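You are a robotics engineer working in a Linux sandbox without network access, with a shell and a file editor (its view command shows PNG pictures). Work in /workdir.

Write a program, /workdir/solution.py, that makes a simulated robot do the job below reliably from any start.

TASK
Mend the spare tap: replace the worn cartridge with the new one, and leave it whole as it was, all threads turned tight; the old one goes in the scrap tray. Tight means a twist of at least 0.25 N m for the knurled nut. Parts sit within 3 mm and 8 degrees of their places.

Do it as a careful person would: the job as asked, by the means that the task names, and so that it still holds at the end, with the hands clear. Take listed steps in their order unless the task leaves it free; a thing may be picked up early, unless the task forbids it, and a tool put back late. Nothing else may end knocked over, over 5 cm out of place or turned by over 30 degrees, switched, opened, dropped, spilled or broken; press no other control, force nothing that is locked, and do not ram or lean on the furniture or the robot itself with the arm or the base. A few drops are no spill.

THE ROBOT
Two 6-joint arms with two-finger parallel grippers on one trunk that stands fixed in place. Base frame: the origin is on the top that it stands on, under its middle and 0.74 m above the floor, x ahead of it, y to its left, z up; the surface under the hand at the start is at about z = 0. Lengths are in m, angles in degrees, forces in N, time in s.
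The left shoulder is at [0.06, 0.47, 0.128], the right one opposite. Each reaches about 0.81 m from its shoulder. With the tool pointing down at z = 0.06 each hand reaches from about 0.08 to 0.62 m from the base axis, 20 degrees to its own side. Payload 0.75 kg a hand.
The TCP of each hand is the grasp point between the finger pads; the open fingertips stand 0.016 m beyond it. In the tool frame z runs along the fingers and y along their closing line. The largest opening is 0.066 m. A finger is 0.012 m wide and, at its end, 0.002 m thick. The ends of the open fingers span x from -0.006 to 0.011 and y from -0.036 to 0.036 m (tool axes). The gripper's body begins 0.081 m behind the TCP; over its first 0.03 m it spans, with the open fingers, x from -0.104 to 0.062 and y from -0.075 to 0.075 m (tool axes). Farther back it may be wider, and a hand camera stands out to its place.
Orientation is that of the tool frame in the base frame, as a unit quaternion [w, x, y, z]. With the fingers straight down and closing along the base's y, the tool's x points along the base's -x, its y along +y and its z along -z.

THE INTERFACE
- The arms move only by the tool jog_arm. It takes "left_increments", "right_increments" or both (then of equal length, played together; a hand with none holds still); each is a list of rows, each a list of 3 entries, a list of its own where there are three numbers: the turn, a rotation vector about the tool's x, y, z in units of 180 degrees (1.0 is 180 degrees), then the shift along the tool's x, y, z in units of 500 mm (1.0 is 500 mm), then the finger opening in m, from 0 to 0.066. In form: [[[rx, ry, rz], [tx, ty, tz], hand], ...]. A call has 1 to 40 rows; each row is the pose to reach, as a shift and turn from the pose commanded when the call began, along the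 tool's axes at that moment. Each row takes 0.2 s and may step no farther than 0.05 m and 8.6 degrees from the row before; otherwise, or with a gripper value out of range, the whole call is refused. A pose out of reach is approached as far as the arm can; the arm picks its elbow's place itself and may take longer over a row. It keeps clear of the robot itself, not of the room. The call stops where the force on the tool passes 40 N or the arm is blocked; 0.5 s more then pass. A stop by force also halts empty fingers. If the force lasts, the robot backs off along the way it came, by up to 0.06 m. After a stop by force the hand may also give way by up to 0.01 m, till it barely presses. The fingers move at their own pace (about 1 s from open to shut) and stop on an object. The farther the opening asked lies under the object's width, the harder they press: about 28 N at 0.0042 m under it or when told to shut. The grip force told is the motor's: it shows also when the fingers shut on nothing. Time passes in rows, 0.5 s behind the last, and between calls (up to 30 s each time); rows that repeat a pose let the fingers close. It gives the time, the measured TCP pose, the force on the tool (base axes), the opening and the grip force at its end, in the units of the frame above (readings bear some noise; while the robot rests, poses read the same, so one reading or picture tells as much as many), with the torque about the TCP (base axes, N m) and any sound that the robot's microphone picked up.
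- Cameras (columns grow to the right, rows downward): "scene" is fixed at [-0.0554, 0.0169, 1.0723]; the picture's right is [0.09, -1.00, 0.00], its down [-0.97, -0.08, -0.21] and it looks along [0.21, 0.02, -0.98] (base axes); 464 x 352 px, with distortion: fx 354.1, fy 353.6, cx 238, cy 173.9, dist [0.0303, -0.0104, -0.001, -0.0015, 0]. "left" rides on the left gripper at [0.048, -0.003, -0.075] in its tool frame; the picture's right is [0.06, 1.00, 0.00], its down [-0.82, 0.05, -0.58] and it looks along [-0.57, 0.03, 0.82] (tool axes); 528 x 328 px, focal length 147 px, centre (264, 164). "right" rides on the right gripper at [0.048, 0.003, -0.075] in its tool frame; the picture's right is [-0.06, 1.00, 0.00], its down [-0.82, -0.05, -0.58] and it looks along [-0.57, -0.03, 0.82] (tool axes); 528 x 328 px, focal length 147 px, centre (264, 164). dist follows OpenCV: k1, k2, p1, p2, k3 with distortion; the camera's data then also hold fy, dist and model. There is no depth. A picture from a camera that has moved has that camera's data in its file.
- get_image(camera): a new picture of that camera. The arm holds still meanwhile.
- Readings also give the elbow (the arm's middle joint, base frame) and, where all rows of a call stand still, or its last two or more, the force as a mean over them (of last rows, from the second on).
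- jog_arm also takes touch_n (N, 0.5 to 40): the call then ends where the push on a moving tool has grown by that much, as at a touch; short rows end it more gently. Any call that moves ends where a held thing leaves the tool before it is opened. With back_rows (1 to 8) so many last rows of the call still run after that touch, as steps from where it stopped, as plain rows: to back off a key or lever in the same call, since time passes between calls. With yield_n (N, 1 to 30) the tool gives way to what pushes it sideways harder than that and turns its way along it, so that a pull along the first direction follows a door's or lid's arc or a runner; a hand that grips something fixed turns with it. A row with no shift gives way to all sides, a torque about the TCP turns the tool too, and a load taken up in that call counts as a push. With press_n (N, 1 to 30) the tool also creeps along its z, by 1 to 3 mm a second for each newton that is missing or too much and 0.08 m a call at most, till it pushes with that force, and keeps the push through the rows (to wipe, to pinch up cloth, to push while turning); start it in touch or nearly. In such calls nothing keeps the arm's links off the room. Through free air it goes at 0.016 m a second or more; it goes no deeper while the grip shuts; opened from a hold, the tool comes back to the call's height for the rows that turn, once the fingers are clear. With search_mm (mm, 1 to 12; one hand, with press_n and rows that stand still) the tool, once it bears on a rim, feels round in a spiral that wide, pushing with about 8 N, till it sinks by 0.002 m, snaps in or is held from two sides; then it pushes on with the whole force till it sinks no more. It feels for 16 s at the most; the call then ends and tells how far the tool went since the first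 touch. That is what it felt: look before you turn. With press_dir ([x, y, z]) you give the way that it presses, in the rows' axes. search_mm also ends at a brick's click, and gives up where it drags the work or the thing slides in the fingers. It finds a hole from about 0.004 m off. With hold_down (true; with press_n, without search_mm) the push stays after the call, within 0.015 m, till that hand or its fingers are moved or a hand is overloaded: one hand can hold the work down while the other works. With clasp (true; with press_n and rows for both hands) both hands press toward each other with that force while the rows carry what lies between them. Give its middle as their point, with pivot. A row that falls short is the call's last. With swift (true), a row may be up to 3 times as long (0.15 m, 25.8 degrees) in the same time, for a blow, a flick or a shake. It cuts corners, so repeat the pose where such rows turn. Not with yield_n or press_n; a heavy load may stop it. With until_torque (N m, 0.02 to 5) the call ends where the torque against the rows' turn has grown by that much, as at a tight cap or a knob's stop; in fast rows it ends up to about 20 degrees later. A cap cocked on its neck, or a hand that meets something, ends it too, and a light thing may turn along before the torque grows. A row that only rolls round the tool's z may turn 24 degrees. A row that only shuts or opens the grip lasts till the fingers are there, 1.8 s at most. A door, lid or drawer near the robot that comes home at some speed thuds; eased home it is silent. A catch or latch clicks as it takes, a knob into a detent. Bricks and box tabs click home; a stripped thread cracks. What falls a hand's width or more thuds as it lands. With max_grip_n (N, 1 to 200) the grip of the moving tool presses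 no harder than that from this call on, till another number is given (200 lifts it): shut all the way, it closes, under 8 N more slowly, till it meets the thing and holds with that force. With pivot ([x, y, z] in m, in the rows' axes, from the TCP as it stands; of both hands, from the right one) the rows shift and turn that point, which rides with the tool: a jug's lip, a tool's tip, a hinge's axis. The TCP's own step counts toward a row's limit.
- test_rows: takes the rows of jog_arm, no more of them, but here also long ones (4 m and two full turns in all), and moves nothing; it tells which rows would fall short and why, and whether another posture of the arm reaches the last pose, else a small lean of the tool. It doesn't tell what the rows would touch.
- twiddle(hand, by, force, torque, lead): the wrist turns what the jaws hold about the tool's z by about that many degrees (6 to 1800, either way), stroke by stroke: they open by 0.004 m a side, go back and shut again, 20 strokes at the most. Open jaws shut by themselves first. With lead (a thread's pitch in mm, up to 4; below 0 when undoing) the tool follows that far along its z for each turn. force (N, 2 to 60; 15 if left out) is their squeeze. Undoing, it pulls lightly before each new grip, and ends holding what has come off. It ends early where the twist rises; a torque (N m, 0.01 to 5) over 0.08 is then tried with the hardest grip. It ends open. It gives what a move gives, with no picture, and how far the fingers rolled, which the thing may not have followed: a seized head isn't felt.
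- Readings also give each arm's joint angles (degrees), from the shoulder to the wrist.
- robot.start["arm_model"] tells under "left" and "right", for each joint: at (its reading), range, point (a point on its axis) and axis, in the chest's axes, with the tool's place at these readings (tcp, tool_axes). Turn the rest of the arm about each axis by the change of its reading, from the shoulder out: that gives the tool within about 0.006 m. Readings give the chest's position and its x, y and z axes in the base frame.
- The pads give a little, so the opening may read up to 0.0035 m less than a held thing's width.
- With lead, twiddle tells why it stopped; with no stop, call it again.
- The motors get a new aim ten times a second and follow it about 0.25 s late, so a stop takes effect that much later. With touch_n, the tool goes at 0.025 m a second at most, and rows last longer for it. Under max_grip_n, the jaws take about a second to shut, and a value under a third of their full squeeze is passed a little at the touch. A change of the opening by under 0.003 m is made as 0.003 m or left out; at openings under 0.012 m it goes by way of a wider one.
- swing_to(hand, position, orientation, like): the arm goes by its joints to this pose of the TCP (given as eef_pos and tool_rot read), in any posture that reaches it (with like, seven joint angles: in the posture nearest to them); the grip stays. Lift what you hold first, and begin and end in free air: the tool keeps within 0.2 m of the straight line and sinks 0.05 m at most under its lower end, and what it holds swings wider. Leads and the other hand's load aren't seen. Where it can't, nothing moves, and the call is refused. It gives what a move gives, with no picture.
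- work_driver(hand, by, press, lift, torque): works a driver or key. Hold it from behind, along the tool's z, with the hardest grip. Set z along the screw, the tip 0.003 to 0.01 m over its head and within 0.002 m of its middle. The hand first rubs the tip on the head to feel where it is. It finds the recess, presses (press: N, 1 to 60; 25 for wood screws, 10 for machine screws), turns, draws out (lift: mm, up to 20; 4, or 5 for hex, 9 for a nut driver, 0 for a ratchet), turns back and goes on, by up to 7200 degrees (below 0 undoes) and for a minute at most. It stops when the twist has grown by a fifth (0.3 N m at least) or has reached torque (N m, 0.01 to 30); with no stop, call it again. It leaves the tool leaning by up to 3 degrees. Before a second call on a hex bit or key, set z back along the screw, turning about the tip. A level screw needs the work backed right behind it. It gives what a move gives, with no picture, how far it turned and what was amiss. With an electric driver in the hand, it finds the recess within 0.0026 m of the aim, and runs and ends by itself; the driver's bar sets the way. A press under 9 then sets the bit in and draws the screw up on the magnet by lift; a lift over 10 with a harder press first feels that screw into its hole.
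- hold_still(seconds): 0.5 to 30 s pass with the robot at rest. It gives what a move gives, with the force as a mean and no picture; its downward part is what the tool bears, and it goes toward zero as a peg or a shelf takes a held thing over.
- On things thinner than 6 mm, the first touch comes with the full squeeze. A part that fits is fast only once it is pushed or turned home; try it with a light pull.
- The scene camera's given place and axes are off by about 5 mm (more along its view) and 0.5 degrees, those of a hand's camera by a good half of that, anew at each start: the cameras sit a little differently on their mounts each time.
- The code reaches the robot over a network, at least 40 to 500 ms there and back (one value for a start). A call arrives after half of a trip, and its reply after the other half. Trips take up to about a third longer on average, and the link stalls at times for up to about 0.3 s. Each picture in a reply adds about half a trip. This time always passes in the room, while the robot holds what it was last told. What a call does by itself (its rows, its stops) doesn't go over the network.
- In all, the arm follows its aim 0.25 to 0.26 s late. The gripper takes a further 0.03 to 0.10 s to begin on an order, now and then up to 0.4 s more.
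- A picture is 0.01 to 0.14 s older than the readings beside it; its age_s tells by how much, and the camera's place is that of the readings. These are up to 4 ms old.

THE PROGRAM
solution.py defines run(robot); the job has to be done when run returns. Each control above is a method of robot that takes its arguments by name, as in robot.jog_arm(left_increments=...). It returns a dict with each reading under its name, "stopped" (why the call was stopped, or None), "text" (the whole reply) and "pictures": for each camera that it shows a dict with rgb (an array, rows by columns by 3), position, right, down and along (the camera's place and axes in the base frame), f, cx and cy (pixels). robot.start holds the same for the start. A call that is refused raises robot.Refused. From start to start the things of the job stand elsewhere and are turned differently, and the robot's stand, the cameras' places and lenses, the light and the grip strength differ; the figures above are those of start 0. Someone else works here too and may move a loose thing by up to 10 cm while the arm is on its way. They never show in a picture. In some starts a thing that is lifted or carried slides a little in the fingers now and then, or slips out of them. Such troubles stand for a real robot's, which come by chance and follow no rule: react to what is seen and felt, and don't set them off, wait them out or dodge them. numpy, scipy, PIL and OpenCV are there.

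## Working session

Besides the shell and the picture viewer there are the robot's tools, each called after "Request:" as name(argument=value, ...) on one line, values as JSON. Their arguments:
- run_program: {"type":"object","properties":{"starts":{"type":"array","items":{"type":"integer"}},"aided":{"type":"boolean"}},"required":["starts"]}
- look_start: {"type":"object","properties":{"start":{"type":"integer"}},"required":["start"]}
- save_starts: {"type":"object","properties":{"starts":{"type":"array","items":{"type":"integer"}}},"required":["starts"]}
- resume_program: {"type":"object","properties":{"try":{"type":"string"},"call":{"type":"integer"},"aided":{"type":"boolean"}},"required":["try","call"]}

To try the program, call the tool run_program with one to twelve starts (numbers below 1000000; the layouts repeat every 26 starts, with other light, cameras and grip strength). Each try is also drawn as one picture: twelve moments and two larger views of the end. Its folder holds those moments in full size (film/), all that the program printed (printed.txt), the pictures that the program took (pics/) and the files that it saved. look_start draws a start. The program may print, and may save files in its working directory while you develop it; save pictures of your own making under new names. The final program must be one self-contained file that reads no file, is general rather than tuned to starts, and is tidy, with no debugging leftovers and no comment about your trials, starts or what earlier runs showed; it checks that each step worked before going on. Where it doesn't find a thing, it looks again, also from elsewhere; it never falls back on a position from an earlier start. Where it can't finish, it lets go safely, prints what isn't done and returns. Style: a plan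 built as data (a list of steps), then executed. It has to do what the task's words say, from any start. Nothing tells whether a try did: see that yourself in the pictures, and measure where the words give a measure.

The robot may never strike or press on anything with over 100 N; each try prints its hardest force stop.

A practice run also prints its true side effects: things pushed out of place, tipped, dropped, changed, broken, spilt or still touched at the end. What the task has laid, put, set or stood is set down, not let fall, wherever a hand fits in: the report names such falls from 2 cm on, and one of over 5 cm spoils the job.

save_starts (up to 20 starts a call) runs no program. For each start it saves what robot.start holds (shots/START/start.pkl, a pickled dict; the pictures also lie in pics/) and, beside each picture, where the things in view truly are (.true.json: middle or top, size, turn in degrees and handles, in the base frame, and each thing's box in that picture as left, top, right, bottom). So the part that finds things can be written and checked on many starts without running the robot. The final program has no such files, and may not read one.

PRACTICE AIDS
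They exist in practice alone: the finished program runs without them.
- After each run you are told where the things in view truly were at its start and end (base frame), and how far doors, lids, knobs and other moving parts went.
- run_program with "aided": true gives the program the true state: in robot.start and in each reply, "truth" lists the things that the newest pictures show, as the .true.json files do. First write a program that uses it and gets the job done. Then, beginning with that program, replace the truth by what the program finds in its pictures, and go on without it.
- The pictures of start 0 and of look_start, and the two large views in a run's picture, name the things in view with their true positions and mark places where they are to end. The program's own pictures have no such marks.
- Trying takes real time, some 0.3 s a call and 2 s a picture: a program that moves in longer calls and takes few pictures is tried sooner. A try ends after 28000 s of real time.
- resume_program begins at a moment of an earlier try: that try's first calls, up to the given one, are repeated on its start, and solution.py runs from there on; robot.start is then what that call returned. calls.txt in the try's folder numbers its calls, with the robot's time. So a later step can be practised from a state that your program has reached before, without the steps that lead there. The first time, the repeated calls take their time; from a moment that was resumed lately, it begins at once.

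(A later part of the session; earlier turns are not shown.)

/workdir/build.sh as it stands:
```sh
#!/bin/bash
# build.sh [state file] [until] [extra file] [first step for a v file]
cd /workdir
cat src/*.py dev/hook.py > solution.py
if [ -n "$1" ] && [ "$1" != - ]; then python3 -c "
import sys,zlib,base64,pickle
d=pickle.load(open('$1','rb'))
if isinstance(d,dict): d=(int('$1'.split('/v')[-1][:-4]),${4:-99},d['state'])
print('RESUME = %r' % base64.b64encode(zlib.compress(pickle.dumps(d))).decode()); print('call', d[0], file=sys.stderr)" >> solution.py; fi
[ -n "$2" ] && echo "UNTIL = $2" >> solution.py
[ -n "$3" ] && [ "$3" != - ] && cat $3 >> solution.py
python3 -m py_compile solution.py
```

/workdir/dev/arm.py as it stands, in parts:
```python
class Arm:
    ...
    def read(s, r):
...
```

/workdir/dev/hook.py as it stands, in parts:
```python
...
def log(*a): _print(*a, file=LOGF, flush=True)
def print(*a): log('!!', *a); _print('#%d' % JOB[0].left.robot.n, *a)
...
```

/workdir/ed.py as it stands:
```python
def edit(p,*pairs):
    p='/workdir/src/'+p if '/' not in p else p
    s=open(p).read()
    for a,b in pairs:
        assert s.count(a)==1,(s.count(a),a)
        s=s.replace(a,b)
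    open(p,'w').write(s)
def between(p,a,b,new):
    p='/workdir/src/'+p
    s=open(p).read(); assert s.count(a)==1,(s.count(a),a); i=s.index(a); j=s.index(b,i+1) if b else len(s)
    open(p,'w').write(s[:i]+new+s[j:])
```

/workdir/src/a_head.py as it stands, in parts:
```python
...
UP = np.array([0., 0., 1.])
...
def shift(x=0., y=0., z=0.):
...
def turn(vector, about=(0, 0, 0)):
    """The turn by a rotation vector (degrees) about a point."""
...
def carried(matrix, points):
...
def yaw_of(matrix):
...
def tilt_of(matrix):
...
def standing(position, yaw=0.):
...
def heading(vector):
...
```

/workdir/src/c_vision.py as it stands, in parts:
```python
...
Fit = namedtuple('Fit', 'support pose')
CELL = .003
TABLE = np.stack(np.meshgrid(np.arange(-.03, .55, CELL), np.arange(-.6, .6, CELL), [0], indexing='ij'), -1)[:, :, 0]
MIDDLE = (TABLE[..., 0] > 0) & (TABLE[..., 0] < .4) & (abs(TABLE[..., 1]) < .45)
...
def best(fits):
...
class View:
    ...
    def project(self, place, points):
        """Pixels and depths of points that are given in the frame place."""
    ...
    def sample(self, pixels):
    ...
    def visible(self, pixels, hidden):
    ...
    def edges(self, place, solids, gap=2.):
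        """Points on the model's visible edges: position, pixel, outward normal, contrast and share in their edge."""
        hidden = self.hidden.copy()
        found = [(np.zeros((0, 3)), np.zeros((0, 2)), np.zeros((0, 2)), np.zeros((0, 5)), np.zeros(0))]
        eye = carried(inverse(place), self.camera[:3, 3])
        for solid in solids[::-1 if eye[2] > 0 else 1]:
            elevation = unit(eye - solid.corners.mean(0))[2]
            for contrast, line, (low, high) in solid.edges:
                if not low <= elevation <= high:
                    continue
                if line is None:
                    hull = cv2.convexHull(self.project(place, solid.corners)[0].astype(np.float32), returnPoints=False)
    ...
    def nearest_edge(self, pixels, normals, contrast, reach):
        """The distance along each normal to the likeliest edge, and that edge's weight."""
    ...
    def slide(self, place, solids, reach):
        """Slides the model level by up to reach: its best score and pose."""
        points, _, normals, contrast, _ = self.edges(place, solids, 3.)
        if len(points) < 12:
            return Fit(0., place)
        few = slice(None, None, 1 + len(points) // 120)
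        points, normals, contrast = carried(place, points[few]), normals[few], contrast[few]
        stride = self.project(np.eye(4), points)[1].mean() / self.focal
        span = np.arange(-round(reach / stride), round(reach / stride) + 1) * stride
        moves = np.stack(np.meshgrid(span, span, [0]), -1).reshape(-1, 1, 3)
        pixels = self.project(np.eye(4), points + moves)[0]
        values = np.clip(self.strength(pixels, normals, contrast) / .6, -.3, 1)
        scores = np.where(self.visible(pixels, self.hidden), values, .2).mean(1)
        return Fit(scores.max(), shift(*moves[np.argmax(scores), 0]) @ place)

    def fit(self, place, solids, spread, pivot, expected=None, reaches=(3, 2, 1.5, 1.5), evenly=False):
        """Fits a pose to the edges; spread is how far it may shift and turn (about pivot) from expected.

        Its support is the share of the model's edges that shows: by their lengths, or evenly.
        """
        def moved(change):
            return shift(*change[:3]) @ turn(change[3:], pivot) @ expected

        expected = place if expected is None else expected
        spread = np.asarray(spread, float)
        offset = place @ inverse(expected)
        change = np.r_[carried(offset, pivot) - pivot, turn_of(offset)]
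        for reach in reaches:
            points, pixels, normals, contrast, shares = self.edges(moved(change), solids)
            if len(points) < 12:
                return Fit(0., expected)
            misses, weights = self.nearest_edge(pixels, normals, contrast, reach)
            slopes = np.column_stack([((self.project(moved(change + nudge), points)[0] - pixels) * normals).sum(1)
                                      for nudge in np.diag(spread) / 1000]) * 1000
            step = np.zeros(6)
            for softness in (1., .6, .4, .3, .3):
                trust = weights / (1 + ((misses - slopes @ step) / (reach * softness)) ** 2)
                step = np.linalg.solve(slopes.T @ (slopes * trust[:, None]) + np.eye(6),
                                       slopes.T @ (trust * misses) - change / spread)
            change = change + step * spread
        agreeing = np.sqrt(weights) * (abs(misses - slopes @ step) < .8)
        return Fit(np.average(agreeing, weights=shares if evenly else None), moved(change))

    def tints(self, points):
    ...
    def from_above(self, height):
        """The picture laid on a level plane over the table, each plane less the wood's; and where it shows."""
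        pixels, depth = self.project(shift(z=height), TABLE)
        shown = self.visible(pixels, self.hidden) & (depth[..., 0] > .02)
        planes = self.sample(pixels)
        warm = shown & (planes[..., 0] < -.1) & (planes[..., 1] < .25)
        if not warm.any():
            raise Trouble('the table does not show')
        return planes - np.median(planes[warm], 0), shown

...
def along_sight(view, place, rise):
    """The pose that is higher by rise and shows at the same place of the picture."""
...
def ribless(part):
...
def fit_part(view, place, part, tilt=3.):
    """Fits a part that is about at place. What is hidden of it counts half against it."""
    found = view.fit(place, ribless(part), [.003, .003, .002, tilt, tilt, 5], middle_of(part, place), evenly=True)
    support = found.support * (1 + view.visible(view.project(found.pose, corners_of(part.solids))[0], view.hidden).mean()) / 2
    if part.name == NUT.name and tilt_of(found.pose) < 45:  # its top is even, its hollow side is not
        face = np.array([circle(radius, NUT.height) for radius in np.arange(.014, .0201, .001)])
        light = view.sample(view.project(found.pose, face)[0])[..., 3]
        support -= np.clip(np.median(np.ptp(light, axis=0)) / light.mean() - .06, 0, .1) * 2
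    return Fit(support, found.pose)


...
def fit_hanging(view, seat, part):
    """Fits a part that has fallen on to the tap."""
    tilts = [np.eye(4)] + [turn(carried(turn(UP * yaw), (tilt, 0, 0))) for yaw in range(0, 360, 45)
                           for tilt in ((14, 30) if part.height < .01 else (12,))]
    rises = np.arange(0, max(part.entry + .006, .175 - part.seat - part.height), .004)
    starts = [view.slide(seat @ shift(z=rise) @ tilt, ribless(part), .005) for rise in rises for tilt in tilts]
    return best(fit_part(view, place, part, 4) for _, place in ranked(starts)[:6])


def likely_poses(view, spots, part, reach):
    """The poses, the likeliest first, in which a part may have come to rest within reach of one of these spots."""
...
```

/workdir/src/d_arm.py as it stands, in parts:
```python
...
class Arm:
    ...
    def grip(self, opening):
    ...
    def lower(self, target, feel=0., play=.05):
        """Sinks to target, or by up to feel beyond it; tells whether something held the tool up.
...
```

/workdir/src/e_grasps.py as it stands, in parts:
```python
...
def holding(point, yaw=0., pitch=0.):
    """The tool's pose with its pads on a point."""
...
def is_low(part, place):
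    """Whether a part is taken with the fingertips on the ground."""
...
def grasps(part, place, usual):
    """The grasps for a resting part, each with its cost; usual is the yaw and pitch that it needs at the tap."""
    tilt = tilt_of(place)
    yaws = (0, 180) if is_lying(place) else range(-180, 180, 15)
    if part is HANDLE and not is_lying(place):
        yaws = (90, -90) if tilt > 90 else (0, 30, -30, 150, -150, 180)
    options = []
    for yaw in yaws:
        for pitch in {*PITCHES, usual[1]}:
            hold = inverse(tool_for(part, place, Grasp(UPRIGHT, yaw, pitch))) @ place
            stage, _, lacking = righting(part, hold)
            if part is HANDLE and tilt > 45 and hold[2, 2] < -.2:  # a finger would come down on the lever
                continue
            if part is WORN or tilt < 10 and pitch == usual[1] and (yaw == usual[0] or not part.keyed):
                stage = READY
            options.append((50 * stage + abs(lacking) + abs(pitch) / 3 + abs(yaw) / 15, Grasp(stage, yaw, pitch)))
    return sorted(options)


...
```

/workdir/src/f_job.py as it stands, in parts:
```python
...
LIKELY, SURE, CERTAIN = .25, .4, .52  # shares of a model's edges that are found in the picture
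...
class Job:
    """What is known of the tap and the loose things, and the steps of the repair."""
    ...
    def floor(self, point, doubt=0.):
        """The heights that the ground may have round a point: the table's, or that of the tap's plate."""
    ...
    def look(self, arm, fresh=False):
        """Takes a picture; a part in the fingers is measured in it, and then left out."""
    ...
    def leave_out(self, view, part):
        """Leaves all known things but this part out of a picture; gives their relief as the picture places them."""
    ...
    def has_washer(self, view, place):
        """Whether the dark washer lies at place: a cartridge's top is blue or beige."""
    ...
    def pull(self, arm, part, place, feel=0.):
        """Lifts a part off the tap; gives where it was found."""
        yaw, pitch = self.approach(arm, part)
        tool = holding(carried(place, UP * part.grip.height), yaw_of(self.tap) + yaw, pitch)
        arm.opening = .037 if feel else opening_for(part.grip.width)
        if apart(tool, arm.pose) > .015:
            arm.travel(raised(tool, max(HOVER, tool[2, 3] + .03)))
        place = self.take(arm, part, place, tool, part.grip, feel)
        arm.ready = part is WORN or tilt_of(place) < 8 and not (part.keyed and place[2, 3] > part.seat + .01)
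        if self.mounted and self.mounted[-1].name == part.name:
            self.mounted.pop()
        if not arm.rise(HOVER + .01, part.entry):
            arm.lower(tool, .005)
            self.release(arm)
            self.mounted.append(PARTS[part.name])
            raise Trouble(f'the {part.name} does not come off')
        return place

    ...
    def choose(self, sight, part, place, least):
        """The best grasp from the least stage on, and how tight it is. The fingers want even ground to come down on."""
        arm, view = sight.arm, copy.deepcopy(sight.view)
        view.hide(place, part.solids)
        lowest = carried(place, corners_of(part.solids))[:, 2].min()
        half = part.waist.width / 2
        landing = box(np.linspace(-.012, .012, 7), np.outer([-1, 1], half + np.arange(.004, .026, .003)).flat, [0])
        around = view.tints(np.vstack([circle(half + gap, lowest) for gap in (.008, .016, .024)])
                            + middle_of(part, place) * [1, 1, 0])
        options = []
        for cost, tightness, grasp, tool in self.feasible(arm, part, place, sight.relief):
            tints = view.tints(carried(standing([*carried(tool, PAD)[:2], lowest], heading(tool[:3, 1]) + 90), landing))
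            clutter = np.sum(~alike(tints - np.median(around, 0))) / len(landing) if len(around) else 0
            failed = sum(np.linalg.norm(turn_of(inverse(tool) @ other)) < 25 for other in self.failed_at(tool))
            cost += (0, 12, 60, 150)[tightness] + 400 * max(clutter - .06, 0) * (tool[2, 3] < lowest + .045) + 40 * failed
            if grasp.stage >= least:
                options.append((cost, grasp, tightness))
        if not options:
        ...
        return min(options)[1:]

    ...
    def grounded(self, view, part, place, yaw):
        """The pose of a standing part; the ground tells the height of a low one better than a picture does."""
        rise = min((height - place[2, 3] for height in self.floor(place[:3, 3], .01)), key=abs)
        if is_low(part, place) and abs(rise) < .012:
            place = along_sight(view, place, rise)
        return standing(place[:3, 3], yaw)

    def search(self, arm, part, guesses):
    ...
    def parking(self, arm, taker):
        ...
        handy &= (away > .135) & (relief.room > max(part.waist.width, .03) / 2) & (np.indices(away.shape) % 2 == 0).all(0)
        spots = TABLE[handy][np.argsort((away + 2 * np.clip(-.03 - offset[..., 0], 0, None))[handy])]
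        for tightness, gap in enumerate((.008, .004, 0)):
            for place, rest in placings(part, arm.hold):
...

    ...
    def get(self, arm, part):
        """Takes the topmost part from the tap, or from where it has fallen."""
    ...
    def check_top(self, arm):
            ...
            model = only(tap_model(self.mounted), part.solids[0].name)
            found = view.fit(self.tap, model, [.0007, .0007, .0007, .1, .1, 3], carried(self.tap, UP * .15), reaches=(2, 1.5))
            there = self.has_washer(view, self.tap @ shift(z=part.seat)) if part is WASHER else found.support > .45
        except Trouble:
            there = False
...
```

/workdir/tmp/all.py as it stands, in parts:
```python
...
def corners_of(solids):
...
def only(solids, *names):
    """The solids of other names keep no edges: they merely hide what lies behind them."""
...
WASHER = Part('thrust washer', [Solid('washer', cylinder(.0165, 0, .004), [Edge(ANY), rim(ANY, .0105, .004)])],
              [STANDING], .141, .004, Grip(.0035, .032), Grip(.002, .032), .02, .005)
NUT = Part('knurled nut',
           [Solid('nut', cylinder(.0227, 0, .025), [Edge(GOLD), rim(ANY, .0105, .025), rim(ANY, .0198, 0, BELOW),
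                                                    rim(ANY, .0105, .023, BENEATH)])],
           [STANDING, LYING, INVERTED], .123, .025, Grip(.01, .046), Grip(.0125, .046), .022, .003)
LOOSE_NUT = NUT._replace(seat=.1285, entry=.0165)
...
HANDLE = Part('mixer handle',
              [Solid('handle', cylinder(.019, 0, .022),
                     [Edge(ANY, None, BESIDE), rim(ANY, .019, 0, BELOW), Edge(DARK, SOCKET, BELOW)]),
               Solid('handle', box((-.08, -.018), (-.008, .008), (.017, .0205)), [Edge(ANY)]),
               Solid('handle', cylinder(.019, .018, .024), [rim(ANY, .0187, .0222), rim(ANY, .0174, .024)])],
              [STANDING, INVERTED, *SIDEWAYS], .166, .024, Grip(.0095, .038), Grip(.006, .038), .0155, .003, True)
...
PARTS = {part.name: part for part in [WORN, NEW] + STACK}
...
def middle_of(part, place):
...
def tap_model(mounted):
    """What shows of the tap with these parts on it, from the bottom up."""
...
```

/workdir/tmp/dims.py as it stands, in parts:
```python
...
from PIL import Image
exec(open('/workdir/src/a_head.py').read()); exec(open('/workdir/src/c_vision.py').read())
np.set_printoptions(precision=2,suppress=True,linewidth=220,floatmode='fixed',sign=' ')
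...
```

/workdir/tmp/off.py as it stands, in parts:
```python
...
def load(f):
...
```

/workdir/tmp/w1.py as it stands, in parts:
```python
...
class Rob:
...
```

```bash
cd /workdir; cp -r src src_v035; python3 - <<'P'
from ed import *
edit('c_vision.py',
('''        """Points on the model's visible edges: position, pixel, outward normal, contrast and share in their edge."""
        hidden = self.hidden.copy()
''','''        """Points on the edges that the model turns to the camera: position, pixel, outward normal, contrast and share."""
        hidden = np.zeros_like(self.hidden)
'''),
('''        Its support is the share of the model's edges that shows: by their lengths, or evenly.
''','''        Its support is the share that shows of the edges in sight; or, evenly, of each edge whether hidden or not.
'''),
('''            if len(points) < 12:
                return Fit(0., expected)
            misses, weights = self.nearest_edge(pixels, normals, contrast, reach)
''','''            shown = self.visible(pixels, self.hidden)
            if shown.sum() < 12:
                return Fit(0., expected)
            points, pixels, normals, contrast = points[shown], pixels[shown], normals[shown], contrast[shown]
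            misses, weights = self.nearest_edge(pixels, normals, contrast, reach)
'''),
('''        agreeing = np.sqrt(weights) * (abs(misses - slopes @ step) < .8)
        return Fit(np.average(agreeing, weights=shares if evenly else None), moved(change))
''','''        agreeing = np.full(len(shown), UNSEEN)
        agreeing[shown] = np.sqrt(weights) * (abs(misses - slopes @ step) < .8)
        return Fit(np.average(agreeing, weights=shares if evenly else shown), moved(change))
'''),
("values, .2).mean(1)","values, UNSEEN).mean(1)"),
("CELL = .003\n","UNSEEN = .2  # what a hidden edge counts for\nCELL = .003\n"),
('''    """Fits a part that is about at place. What is hidden of it counts half against it."""
    found = view.fit(place, ribless(part), [.003, .003, .002, tilt, tilt, 5], middle_of(part, place), evenly=True)
    support = found.support * (1 + view.visible(view.project(found.pose, corners_of(part.solids))[0], view.hidden).mean()) / 2
    if part.name == NUT.name and tilt_of(found.pose) < 45:''','''    """Fits a part that is about at place."""
    support, place = view.fit(place, ribless(part), [.003, .003, .002, tilt, tilt, 5], middle_of(part, place), evenly=True)
    if part.name == NUT.name and tilt_of(place) < 45:'''),
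("view.sample(view.project(found.pose, face)[0])","view.sample(view.project(place, face)[0])"),
("    return Fit(support, found.pose)\n","    return Fit(support, place)\n"),
('''    starts = [view.slide(seat @ shift(z=rise) @ tilt, ribless(part), .005) for rise in rises for tilt in tilts]
''','''    starts = [view.slide(seat @ shift(z=rise) @ tilt @ turn(UP * yaw), ribless(part), .005)
              for rise in rises for tilt in tilts for yaw in range(0, 360 if part is HANDLE else 1, 90)]
'''),
)
edit('e_grasps.py',("50 * stage + abs(lacking)","70 * stage + abs(lacking)"))
edit('f_job.py',
("(0, 12, 60, 150)[tightness]","(0, 10, 40, 150)[tightness]"),
('''        """The pose of a standing part; the ground tells the height of a low one better than a picture does."""
        rise = min((height - place[2, 3] for height in self.floor(place[:3, 3], .01)), key=abs)
        if is_low(part, place) and abs(rise) < .012:
            place = along_sight(view, place, rise)
        return standing(place[:3, 3], yaw)
''','''        """The pose of a standing part. The ground tells its height better than a picture; a tall one may be in a tray."""
        tray = 0 if is_low(part, place) else .003
        rise = min((height + tray - place[2, 3] for height in self.floor(place[:3, 3], .01)), key=abs)
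        return standing(along_sight(view, place, rise * (abs(rise) < .012))[:3, 3], yaw)
'''),
('''        spots = TABLE[handy][np.argsort((away + 2 * np.clip(-.03 - offset[..., 0], 0, None))[handy])]
''','''        cramped, behind = np.clip(part.waist.width / 2 + .03 - relief.room, 0, None), np.clip(-.03 - offset[..., 0], 0, None)
        spots = TABLE[handy][np.argsort((away + 8 * cramped + 2 * behind)[handy])]
'''),
("tool = holding(carried(place, UP * part.grip.height), yaw_of(self.tap) + yaw, pitch)","tool = holding(carried(place, UP * part.grip.height), yaw_of(place if part.keyed else self.tap) + yaw, pitch)"),
('''            found = view.fit(self.tap, model, [.0007, .0007, .0007, .1, .1, 3], carried(self.tap, UP * .15), reaches=(2, 1.5))
            there = self.has_washer(view, self.tap @ shift(z=part.seat)) if part is WASHER else found.support > .45
''','''            fits = [view.fit(self.tap @ turn(UP * yaw), model, [.0007] * 3 + [.1, .1, 3], carried(self.tap, UP * .15),
                             reaches=(2, 1.5)) for yaw in range(0, 360 if part is HANDLE else 1, 90)]
            there = (self.has_washer(view, self.tap @ shift(z=part.seat)) if part is WASHER else
                     fits[0].support > .45 and best(fits) is fits[0])
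'''),
)
P
cat > tmp/w3.py <<'P'
exec(open('/workdir/tmp/w1.py').read().split("if __name__")[0])
def job_at(v,s):
    job=Job(Rob(s)); d=v.d['state']; N=dict(PARTS,loose=LOOSE_NUT)
    for k in 'tap leaflet places axes failures'.split(): setattr(job,k,d[k])
    job.mounted=[N[n] for n in d['mounted']]; job.main=getattr(job,d['main'])
    job.bare=np.unpackbits(d['bare'])[:TABLE[...,0].size].reshape(TABLE.shape[:2]).astype(bool); return job
if __name__=='__main__':
  for d in sorted(glob.glob('/workdir/runs/%s*'%sys.argv[1])):
    s=int(d.split('start')[1]); log=open(d+'/log.txt').read()
    for n,name in re.findall(r'#(\d+) look[^\n]*\n +likely (\w+ \w+) 1 spots',log):
        if len(sys.argv)>2 and sys.argv[2] not in name: continue
        v=load(d+'/v%03d.pkl'%int(n)); job=job_at(v,s); part=PARTS[name]; t=[t for t in v.d['truth'] if t['name']==name and 'centre' in t][0]
        job.leave_out(v,part); guess=job.places.get(name,standing(t['centre'])); m=middle_of(part,guess)
        F=likely_poses(v,[np.array([*m[:2],.002])],part,.03)
        print(s,n,name.split()[0],'true',np.round(np.array(t['centre'])*1000).astype(int),t['yaw']+90,t.get('tilt'),'|','; '.join('%.2f %s y%.0f t%.0f'%(f,np.round(middle_of(part,P)*1000).astype(int),heading(P[:3,0]),tilt_of(P)) for f,P in F[:3]),flush=True)
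    n=int(re.findall(r'#(\d+) look',log)[-1]); v=load(d+'/v%03d.pkl'%n); job=job_at(v,s); tap=[f for f in pickle.load(open(d+'/fits.pkl','rb')) if f[0]==n]; tap=max(tap,key=lambda f:f[3])[2]
    model=only(tap_model(job.mounted),'handle'); print('   check',[round(v.fit(tap@turn(UP*y),model,[.0007]*3+[.1,.1,3],carried(tap,UP*.15),reaches=(2,1.5)).support,2) for y in (0,90,180,270)])
P
export OMP_NUM_THREADS=1 OPENBLAS_NUM_THREADS=1; python3 tmp/w3.py 035 handle; python3 tmp/w1.py | cut -c1-150 | grep -c NONE
```

```text
89 703 mixer true [ 281 -257   12] -4.0 0 | 0.86 [ 315 -260   13] y-1 t0; 0.64 [ 314 -259   10] y-0 t177; 0.60 [ 314 -261   14] y-169 t0
   check [np.float64(0.73), np.float64(0.48), np.float64(0.59), np.float64(0.44)]
90 709 mixer true [ 293 -373   12] 13.0 0 | 0.75 [ 327 -357   21] y8 t3; 0.72 [ 330 -356   19] y8 t89; 0.63 [ 329 -357   14] y9 t176
90 752 mixer true [ 313 -404   12] 9.0 0 | 0.73 [ 353 -392   11] y3 t3; 0.68 [ 352 -390   16] y4 t89; 0.55 [ 351 -390   14] y4 t177
90 794 mixer true [ 313 -407   12] 11.0 0 | 0.73 [ 353 -393   10] y5 t3; 0.70 [ 352 -391   17] y6 t89; 0.59 [ 351 -393   11] y7 t177
   check [np.float64(0.63), np.float64(0.46), np.float64(0.51), np.float64(0.41)]
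91 700 mixer true [ 274 -168   12] -1.0 0 | 0.76 [ 310 -174   15] y-1 t1; 0.67 [ 312 -175   16] y-0 t91; 0.65 [ 313 -174   26] y-0 t91
   check [np.float64(0.53), np.float64(0.46), np.float64(0.53), np.float64(0.49)]
92 700 mixer true [ 247 -185   12] -1.0 0 | 0.83 [ 276 -181   19] y-2 t2; 0.79 [ 279 -181    9] y-3 t2; 0.68 [ 279 -182   16] y-2 t91
   check [np.float64(0.82), np.float64(0.45), np.float64(0.53), np.float64(0.5)]
94 710 mixer true [ 319  272   12] 4.0 0 | 0.85 [ 348  277   20] y-0 t5; 0.68 [ 351  277   26] y1 t84; 0.67 [ 349  277   12] y0 t174
   check [np.float64(0.78), np.float64(0.52), np.float64(0.63), np.float64(0.51)]
97 860 mixer true [ 219 -253   12] 1.0 0 | 0.84 [ 251 -251   13] y2 t1; 0.63 [ 251 -251   16] y2 t92; 0.61 [ 249 -252   13] y0 t174
   check [np.float64(0.66), np.float64(0.4), np.float64(0.5), np.float64(0.48)]
0
```

View /workdir/tmp/a.png

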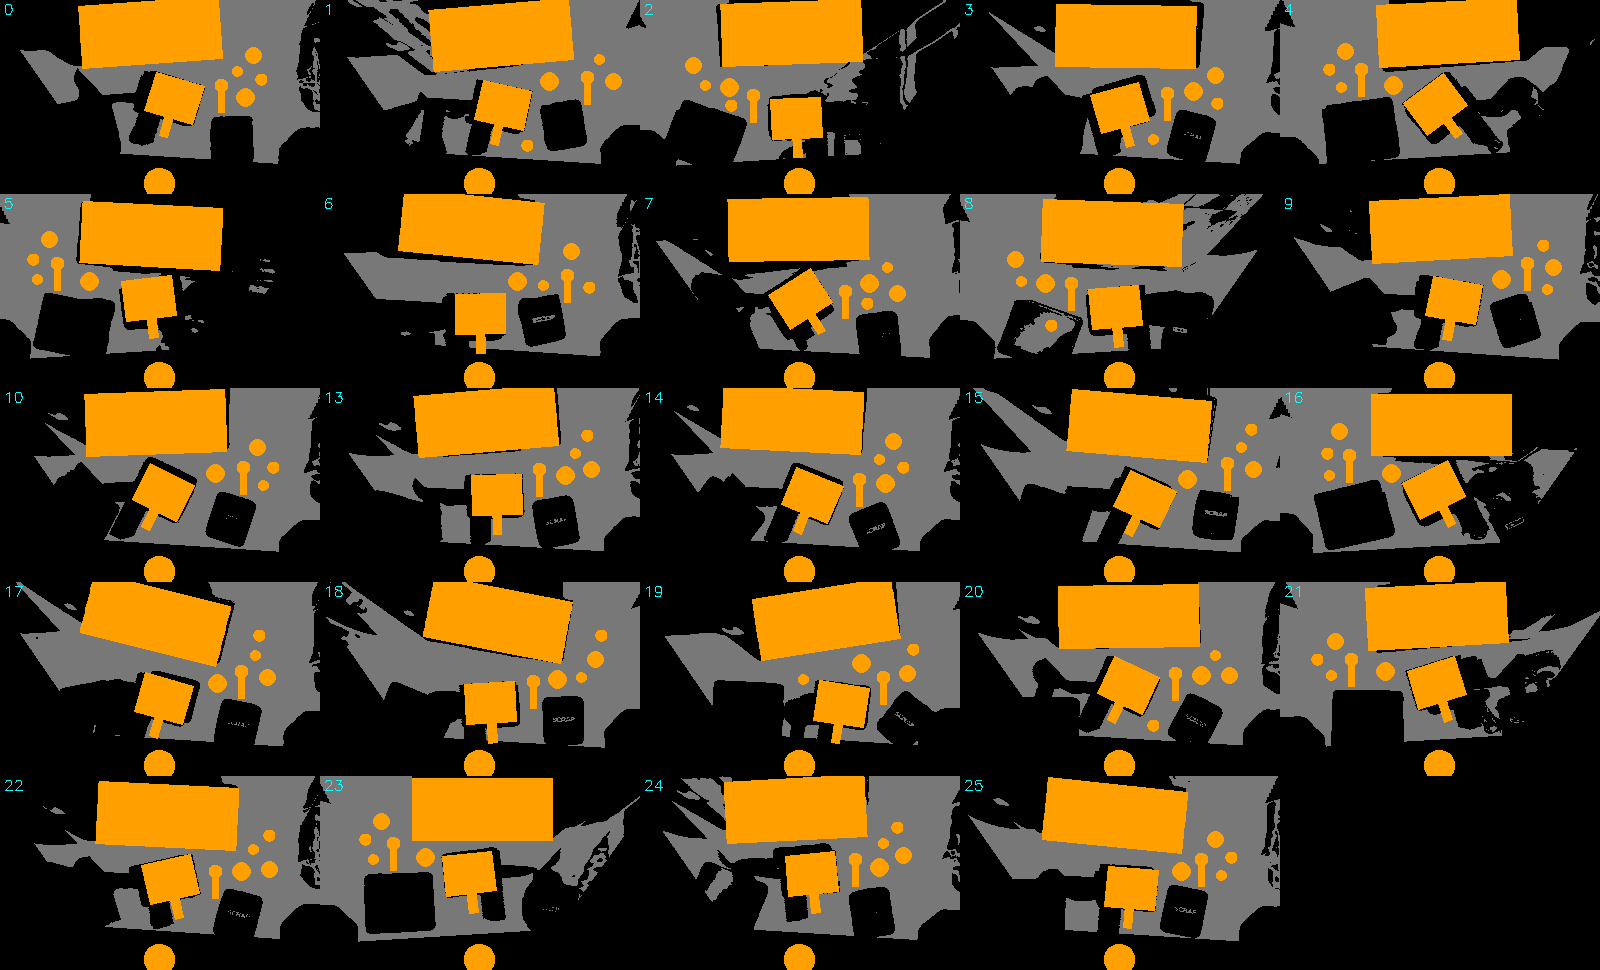

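```bash
cd /workdir; python3 - <<'P'
from ed import *
edit('f_job.py',
('''            fits = [view.fit(self.tap @ turn(UP * yaw), model, [.0007] * 3 + [.1, .1, 3], carried(self.tap, UP * .15),
                             reaches=(2, 1.5)) for yaw in range(0, 360 if part is HANDLE else 1, 90)]
            there = (self.has_washer(view, self.tap @ shift(z=part.seat)) if part is WASHER else
                     fits[0].support > .45 and best(fits) is fits[0])
''','''            right, *wrong = (view.fit(self.tap @ turn(UP * yaw), model, [.0007] * 3 + [.1, .1, 3], carried(self.tap, UP * .15),
                                      reaches=(2, 1.5)).support for yaw in range(0, 360 if part is HANDLE else 1, 90))
            there = self.has_washer(view, self.tap @ shift(z=part.seat)) if part is WASHER else right > max([SURE] + wrong) + .05
'''))
P
cat > dev/x_low.py <<'P'
_aim = Job.aim
LOW = []
def aim(job, arm, part):
    target = _aim(job, arm, part); n = arm.robot.n
    if not arm.lower(shift(z=part.entry + .01) @ target):
        arm.look(); LOW.append((n, arm.robot.n, part.name, target)); pickle.dump(LOW, open('low.pkl', 'wb'))
    return target
Job.aim = aim
P
./build.sh - 99 dev/x_low.py
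```

```text
(no output)
```

Request:
run_program(starts=[97,98,99,100,101,102,103,104], aided=true)

```text
start 97: the program ran to its end; ended at 1175 s after 1122 calls; force stops 0; side effects: none; picture: runs/036_start97/film.png
truly, at the start (base frame, m): spare tap middle [0.155, -0.127, 0.067], turned -99.0 degrees; new cartridge middle [0.115, 0.088, 0.041], turned -94.0 degrees; mixer handle middle [0.154, -0.127, 0.177], turned -99.0 degrees; dome cover middle [0.184, -0.132, 0.139], turned -99.0 degrees; scrap tray top [0.136, -0.318, 0.004], turned -129.0 degrees; scrap tray middle [0.136, -0.318, 0.013], turned -129.0 degrees; leaflet middle [0.444, -0.079, 0.133], turned -81.0 degrees
truly, at the end (base frame, m): spare tap middle [0.155, -0.127, 0.067], turned -99.0 degrees; new cartridge middle [0.183, -0.132, 0.144], turned -101.0 degrees; mixer handle middle [0.154, -0.127, 0.177], turned -101.0 degrees; knurled nut middle [0.185, -0.132, 0.135], turned -59.0 degrees; dome cover middle [0.185, -0.132, 0.139], turned -99.0 degrees; worn cartridge middle [0.146, -0.299, 0.041], turned -105.0 degrees; scrap tray top [0.136, -0.318, 0.004], turned -129.0 degrees; scrap tray middle [0.136, -0.318, 0.013], turned -129.0 degrees; napkin middle [0.373, -0.633, 0.027], its own corners [[0.411, -0.631, 0.006], [0.45, -0.694, 0.025], [0.287, -0.762, 0.007], [0.294, -0.514, 0.044]], 36% lying open; linen basket middle [0.37, -0.655, 0.033], turned -90.0 degrees; leaflet middle [0.444, -0.079, 0.133], turned -81.0 degrees; parts tray middle [0.165, 0.145, 0.006], turned -94.0 degrees
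#1072 put on the mixer handle: the mixer handle is not on its seat
END 1122 clock 1175

start 98: the program ran to its end; ended at 1146 s after 930 calls; force stops 0; side effects: none; picture: runs/036_start98/film.png
truly, at the start (base frame, m): spare tap middle [0.209, -0.012, 0.067], turned -115.0 degrees; new cartridge middle [0.074, 0.166, 0.041], turned -91.0 degrees; mixer handle middle [0.208, -0.011, 0.177], turned -115.0 degrees; dome cover middle [0.236, -0.024, 0.139], turned -115.0 degrees; scrap tray top [0.133, -0.225, 0.004], turned -118.0 degrees; leaflet middle [0.45, -0.028, 0.133], turned -89.0 degrees; scrap tray middle [0.133, -0.225, 0.013], turned -118.0 degrees; parts tray middle [0.122, 0.225, 0.006], turned -91.0 degrees; napkin middle [0.373, -0.533, 0.027], its own corners [[0.411, -0.531, 0.006], [0.45, -0.594, 0.025], [0.287, -0.662, 0.007], [0.294, -0.414, 0.044]], 36% lying open
truly, at the end (base frame, m): spare tap middle [0.21, -0.013, 0.067], turned -116.0 degrees; new cartridge middle [0.235, -0.025, 0.144], turned -117.0 degrees; thrust washer middle [0.236, -0.026, 0.143], turned 141.0 degrees; mixer handle middle [0.209, -0.012, 0.177], turned -117.0 degrees; dome cover middle [0.237, -0.026, 0.139], turned -87.0 degrees; worn cartridge middle [0.128, -0.225, 0.041], turned -111.0 degrees; scrap tray top [0.133, -0.225, 0.004], turned -118.0 degrees; napkin middle [0.373, -0.533, 0.027], its own corners [[0.411, -0.531, 0.006], [0.45, -0.594, 0.025], [0.287, -0.662, 0.007], [0.294, -0.414, 0.044]], 36% lying open; linen basket middle [0.37, -0.555, 0.033], turned -90.0 degrees; scrap tray middle [0.133, -0.225, 0.013], turned -118.0 degrees; parts tray middle [0.122, 0.225, 0.006], turned -91.0 degrees; leaflet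 middle [0.45, -0.028, 0.133], turned -89.0 degrees
#371 put in the new cartridge: the fingers did not get the new cartridge
#395 put in the new cartridge: the fingers did not get the new cartridge
#513 put on the thrust washer: the thrust washer has left the fingers
#528 put on the thrust washer: the fingers met something on their way to the thrust washer
END 930 clock 1146

start 99: the program ran to its end; ended at 981 s after 737 calls; force stops 0; side effects: none; picture: runs/036_start99/film.png
truly, at the start (base frame, m): spare tap middle [0.216, -0.004, 0.067], turned -75.0 degrees; new cartridge middle [0.101, 0.183, 0.041], turned -93.0 degrees; mixer handle middle [0.215, -0.004, 0.177], turned -75.0 degrees; dome cover middle [0.245, 0.004, 0.139], turned -75.0 degrees; scrap tray top [0.146, -0.182, 0.004], turned -83.0 degrees; scrap tray middle [0.146, -0.182, 0.013], turned -83.0 degrees; leaflet middle [0.453, 0.008, 0.133], turned -87.0 degrees; parts tray middle [0.15, 0.241, 0.006], turned -93.0 degrees
truly, at the end (base frame, m): spare tap middle [0.218, -0.002, 0.067], turned -73.0 degrees; mixer handle middle [0.216, -0.002, 0.177], turned -74.0 degrees; dome cover middle [0.246, 0.006, 0.139], turned -29.0 degrees; worn cartridge middle [0.141, -0.184, 0.041], turned -73.0 degrees; scrap tray top [0.146, -0.182, 0.004], turned -83.0 degrees; napkin middle [0.373, -0.533, 0.027], its own corners [[0.411, -0.531, 0.006], [0.45, -0.594, 0.025], [0.287, -0.662, 0.007], [0.294, -0.414, 0.044]], 36% lying open; linen basket middle [0.37, -0.555, 0.033], turned -90.0 degrees; parts tray middle [0.15, 0.241, 0.006], turned -93.0 degrees; scrap tray middle [0.146, -0.182, 0.013], turned -83.0 degrees
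END 737 clock 981

start 100: the program ran to its end; ended at 1263 s after 920 calls; force stops 0; side effects: scrap tray was pushed out of place; picture: runs/036_start100/film.png
truly, at the start (base frame, m): spare tap middle [0.204, -0.037, 0.067], turned -77.0 degrees; new cartridge middle [0.116, 0.189, 0.041], turned -106.0 degrees; mixer handle middle [0.203, -0.037, 0.177], turned -77.0 degrees; dome cover middle [0.233, -0.03, 0.139], turned -77.0 degrees; scrap tray top [0.133, -0.24, 0.004], turned -104.0 degrees; leaflet middle [0.434, -0.024, 0.133], turned -93.0 degrees; scrap tray middle [0.133, -0.24, 0.013], turned -104.0 degrees; parts tray middle [0.176, 0.234, 0.006], turned -106.0 degrees; napkin middle [0.372, -0.533, 0.027], its own corners [[0.411, -0.531, 0.006], [0.45, -0.594, 0.025], [0.287, -0.662, 0.007], [0.294, -0.414, 0.044]], 36% lying open
truly, at the end (base frame, m): spare tap middle [0.204, -0.037, 0.067], turned -77.0 degrees; new cartridge middle [0.232, -0.03, 0.144], turned -77.0 degrees; thrust washer middle [0.232, -0.029, 0.143], turned -77.0 degrees; limiter ring middle [0.233, -0.03, 0.152], turned -77.0 degrees; mixer handle middle [0.237, -0.405, 0.012], turned -121.0 degrees; knurled nut middle [0.233, -0.03, 0.135], turned 38.0 degrees; dome cover middle [0.233, -0.03, 0.139], turned -123.0 degrees; worn cartridge middle [0.201, -0.259, 0.041], turned 162.0 degrees; scrap tray top [0.221, -0.279, 0.004], turned -113.0 degrees; napkin middle [0.372, -0.533, 0.027], its own corners [[0.411, -0.531, 0.006], [0.45, -0.594, 0.025], [0.287, -0.662, 0.007], [0.294, -0.414, 0.044]], 36% lying open; scrap tray middle [0.221, -0.279, 0.013], turned -113.0 degrees; linen basket middle [0.37, -0.555, 0.033], turned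 -90.0 degrees; parts tray middle [0.176, 0.234, 0.006], turned -106.0 degrees; leaflet middle [0.434, -0.024, 0.133], turned -93.0 degrees
#710 put on the mixer handle: the mixer handle is not as it seemed
#744 put on the mixer handle: the fingers did not get the mixer handle
#750 put on the mixer handle: the mixer handle is not as it seemed
#762 put on the mixer handle: the mixer handle is not as it seemed
#774 put on the mixer handle: the mixer handle is not as it seemed
#783 put on the mixer handle: the mixer handle is not as it seemed
#811 put on the mixer handle: the fingers did not get the mixer handle
#839 put on the mixer handle: the fingers did not get the mixer handle
#866 put on the mixer handle: the fingers did not get the mixer handle
#890 put on the mixer handle: the fingers did not get the mixer handle
#893 put on the mixer handle: there is no way to take the mixer handle
#918 put on the mixer handle: the fingers did not get the mixer handle
#918 GAVE UP
END 920 clock 1263

start 101: the program ran to its end; ended at 1103 s after 717 calls; force stops 0; side effects: none; picture: runs/036_start101/film.png
truly, at the start (base frame, m): spare tap middle [0.227, 0.028, 0.067], turned -84.0 degrees; new cartridge middle [0.126, 0.178, 0.041], turned -88.0 degrees; mixer handle middle [0.226, 0.028, 0.177], turned -84.0 degrees; dome cover middle [0.257, 0.031, 0.139], turned -84.0 degrees; scrap tray top [0.144, -0.208, 0.004], turned -99.0 degrees; leaflet middle [0.453, -0.01, 0.133], turned -90.0 degrees; scrap tray middle [0.144, -0.208, 0.013], turned -99.0 degrees; parts tray middle [0.17, 0.24, 0.006], turned -88.0 degrees
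truly, at the end (base frame, m): spare tap middle [0.227, 0.028, 0.067], turned -84.0 degrees; new cartridge middle [0.372, 0.394, 0.037], turned -159.0 degrees; thrust washer middle [0.42, 0.407, 0.002], turned 41.0 degrees; limiter ring middle [0.379, 0.353, 0.004], turned -91.0 degrees; mixer handle middle [0.323, 0.264, 0.012], turned -90.0 degrees; knurled nut middle [0.311, 0.408, 0.013], turned -44.0 degrees; dome cover middle [0.427, 0.3, 0.024], turned -91.0 degrees; worn cartridge middle [0.144, -0.212, 0.041], turned -80.0 degrees; scrap tray top [0.144, -0.208, 0.004], turned -99.0 degrees; napkin middle [0.372, -0.533, 0.027], its own corners [[0.411, -0.531, 0.006], [0.45, -0.594, 0.025], [0.287, -0.662, 0.007], [0.294, -0.414, 0.044]], 36% lying open; linen basket middle [0.37, -0.555, 0.033], turned -90.0 degrees; parts tray middle [0.217, 0.244, 0.006], turned -85.0 degrees; scrap tray middle [0.144, -0.208, 0.013], turned -99.0 degrees
#38 take off the mixer handle: the mixer handle has left the fingers
#50 take off the mixer handle: the mixer handle is not as it seemed
#82 take off the mixer handle: the fingers did not get the mixer handle
#91 take off the mixer handle: the mixer handle is not as it seemed
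#93 take off the mixer handle: the left arm did not get to where it was sent
#98 take off the mixer handle: the left arm did not get to where it was sent
#109 take off the mixer handle: the left arm did not get to where it was sent
#114 take off the mixer handle: the left arm did not get to where it was sent
#138 take off the mixer handle: the fingers did not get the mixer handle
#220 take off the dome cover: the dome cover does not come to rest where it should
#229 take off the dome cover: the dome cover does not come to rest where it should
#581 put on the thrust washer: the thrust washer has left the fingers
#614 put on the thrust washer: the thrust washer does not come to rest where it should
#621 put on the thrust washer: the thrust washer does not come to rest where it should
#628 put on the thrust washer: the thrust washer does not come to rest where it should
#634 put on the thrust washer: the thrust washer does not come to rest where it should
#640 put on the thrust washer: the thrust washer does not come to rest where it should
#658 put on the thrust washer: the thrust washer does not come to rest where it should
#664 put on the thrust washer: the thrust washer does not come to rest where it should
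#671 put on the thrust washer: the thrust washer does not come to rest where it should
#678 put on the thrust washer: the thrust washer does not come to rest where it should
#696 put on the thrust washer: the thrust washer does not come to rest where it should
#703 put on the thrust washer: the thrust washer does not come to rest where it should
#703 GAVE UP
END 717 clock 1103

start 102: the program ran to its end; ended at 902 s after 764 calls; force stops 0; side effects: none; picture: runs/036_start102/film.png
truly, at the start (base frame, m): spare tap middle [0.225, -0.04, 0.067], turned -80.0 degrees; new cartridge middle [0.078, 0.164, 0.041], turned -108.0 degrees; mixer handle middle [0.224, -0.041, 0.177], turned -80.0 degrees; dome cover middle [0.255, -0.035, 0.139], turned -80.0 degrees; scrap tray top [0.139, -0.224, 0.004], turned -77.0 degrees; scrap tray middle [0.139, -0.224, 0.013], turned -77.0 degrees; leaflet middle [0.454, 0.012, 0.133], turned -87.0 degrees; napkin middle [0.372, -0.533, 0.027], its own corners [[0.411, -0.531, 0.006], [0.45, -0.594, 0.025], [0.287, -0.662, 0.007], [0.294, -0.414, 0.044]], 36% lying open; parts tray middle [0.14, 0.208, 0.006], turned -108.0 degrees
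truly, at the end (base frame, m): spare tap middle [0.226, -0.041, 0.067], turned -80.0 degrees; new cartridge middle [0.254, -0.035, 0.144], turned -81.0 degrees; thrust washer middle [0.254, -0.035, 0.143], turned -81.0 degrees; limiter ring middle [0.255, -0.036, 0.152], turned -79.0 degrees; mixer handle middle [0.224, -0.04, 0.177], turned -81.0 degrees; knurled nut middle [0.255, -0.036, 0.135], turned -7.0 degrees; dome cover middle [0.255, -0.036, 0.139], turned -78.0 degrees; worn cartridge middle [0.136, -0.222, 0.041], turned -72.0 degrees; scrap tray top [0.139, -0.224, 0.004], turned -77.0 degrees; napkin middle [0.372, -0.533, 0.027], its own corners [[0.411, -0.531, 0.006], [0.45, -0.594, 0.025], [0.287, -0.662, 0.007], [0.294, -0.414, 0.044]], 36% lying open; linen basket middle [0.37, -0.555, 0.033], turned -90.0 degrees; scrap tray middle [0.139, -0.224, 0.013], turned -77.0 degrees; parts tray middle [0.14, 0.208, 0.006], turned -108.0 degrees
END 764 clock 902

start 103: the program ran to its end; ended at 1193 s after 688 calls; force stops 2, the hardest at 45 N; side effects: scrap tray was pushed out of place; picture: runs/036_start103/film.png
truly, at the start (base frame, m): spare tap middle [0.181, -0.03, 0.067], turned -94.0 degrees; new cartridge middle [0.093, 0.196, 0.041], turned -90.0 degrees; mixer handle middle [0.18, -0.03, 0.177], turned -94.0 degrees; dome cover middle [0.21, -0.032, 0.139], turned -94.0 degrees; scrap tray top [0.145, -0.202, 0.004], turned -100.0 degrees; scrap tray middle [0.145, -0.202, 0.013], turned -100.0 degrees; leaflet middle [0.435, 0.014, 0.133], turned -96.0 degrees; parts tray middle [0.139, 0.256, 0.006], turned -90.0 degrees
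truly, at the end (base frame, m): spare tap middle [0.181, -0.03, 0.067], turned -94.0 degrees; new cartridge middle [0.209, -0.032, 0.144], turned -94.0 degrees; thrust washer middle [0.294, -0.333, 0.006], turned -86.0 degrees; limiter ring middle [0.244, -0.163, 0.004], turned -87.0 degrees; mixer handle middle [0.243, -0.246, 0.015], turned -88.0 degrees; knurled nut middle [0.385, -0.297, 0.013], turned -41.0 degrees; dome cover middle [0.311, -0.255, 0.024], turned -88.0 degrees; worn cartridge middle [0.254, -0.368, 0.041], turned -126.0 degrees; scrap tray top [0.26, -0.358, 0.004], turned 93.0 degrees; scrap tray middle [0.26, -0.358, 0.013], turned 93.0 degrees; napkin middle [0.377, -0.533, 0.021], its own corners [[0.416, -0.532, 0.006], [0.455, -0.594, 0.025], [0.292, -0.664, 0.006], [0.328, -0.513, 0.037]], 34% lying open; linen basket middle [0.374, -0.555, 0.033], turned -90.0 degrees; parts tray middle [0.139, 0.256, 0.006], turned -90.0 degrees; leaflet middle [0.435, 0.014, 0.133], turned -96.0 degrees
#36 take off the mixer handle: the mixer handle has left the fingers
#42 take off the mixer handle: the mixer handle is not as it seemed
#48 take off the mixer handle: there is no way to take the mixer handle
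#54 take off the mixer handle: the mixer handle is not as it seemed
#72 take off the mixer handle: the fingers did not get the mixer handle
#107 take off the mixer handle: the fingers did not get the mixer handle
#136 take off the mixer handle: the fingers did not get the mixer handle
#148 take off the mixer handle: the mixer handle is not as it seemed
#543 put on the thrust washer: the fingers met something on their way to the thrust washer
#558 put on the thrust washer: the fingers met something on their way to the thrust washer
#572 put on the thrust washer: the fingers met something on their way to the thrust washer
#586 put on the thrust washer: the fingers met something on their way to the thrust washer
#601 put on the thrust washer: the thrust washer is not as it seemed
#616 put on the thrust washer: the thrust washer is not as it seemed
#622 put on the thrust washer: the thrust washer is not as it seemed
#637 put on the thrust washer: the thrust washer is not as it seemed
#652 put on the thrust washer: the thrust washer is not as it seemed
#658 put on the thrust washer: the thrust washer is not as it seemed
#672 put on the thrust washer: the right arm did not get to where it was sent
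#686 put on the thrust washer: the right arm did not get to where it was sent
#686 GAVE UP
END 688 clock 1193

start 104: the program ran to its end; ended at 810 s after 754 calls; force stops 0; side effects: none; picture: runs/036_start104/film.png
truly, at the start (base frame, m): spare tap middle [0.225, -0.034, 0.067], turned -106.0 degrees; new cartridge middle [0.124, 0.138, 0.041], turned -79.0 degrees; mixer handle middle [0.224, -0.034, 0.177], turned -106.0 degrees; dome cover middle [0.254, -0.043, 0.139], turned -106.0 degrees; scrap tray top [0.131, -0.227, 0.004], turned -89.0 degrees; scrap tray middle [0.131, -0.227, 0.013], turned -89.0 degrees; leaflet middle [0.457, 0.027, 0.133], turned -86.0 degrees; parts tray middle [0.157, 0.206, 0.006], turned -79.0 degrees; napkin middle [0.373, -0.533, 0.027], its own corners [[0.411, -0.531, 0.006], [0.45, -0.594, 0.025], [0.287, -0.662, 0.007], [0.294, -0.414, 0.044]], 36% lying open
truly, at the end (base frame, m): spare tap middle [0.227, -0.036, 0.067], turned -108.0 degrees; new cartridge middle [0.254, -0.045, 0.144], turned -107.0 degrees; mixer handle middle [0.226, -0.036, 0.177], turned -107.0 degrees; knurled nut middle [0.255, -0.045, 0.135], turned -50.0 degrees; dome cover middle [0.255, -0.045, 0.139], turned -108.0 degrees; worn cartridge middle [0.129, -0.217, 0.041], turned -97.0 degrees; scrap tray top [0.131, -0.227, 0.004], turned -89.0 degrees; napkin middle [0.373, -0.533, 0.027], its own corners [[0.411, -0.531, 0.006], [0.45, -0.594, 0.025], [0.287, -0.662, 0.007], [0.294, -0.414, 0.044]], 36% lying open; linen basket middle [0.37, -0.555, 0.033], turned -90.0 degrees; parts tray middle [0.157, 0.206, 0.006], turned -79.0 degrees; scrap tray middle [0.131, -0.227, 0.013], turned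 -89.0 degrees; leaflet middle [0.457, 0.027, 0.133], turned -86.0 degrees
END 754 clock 810
```

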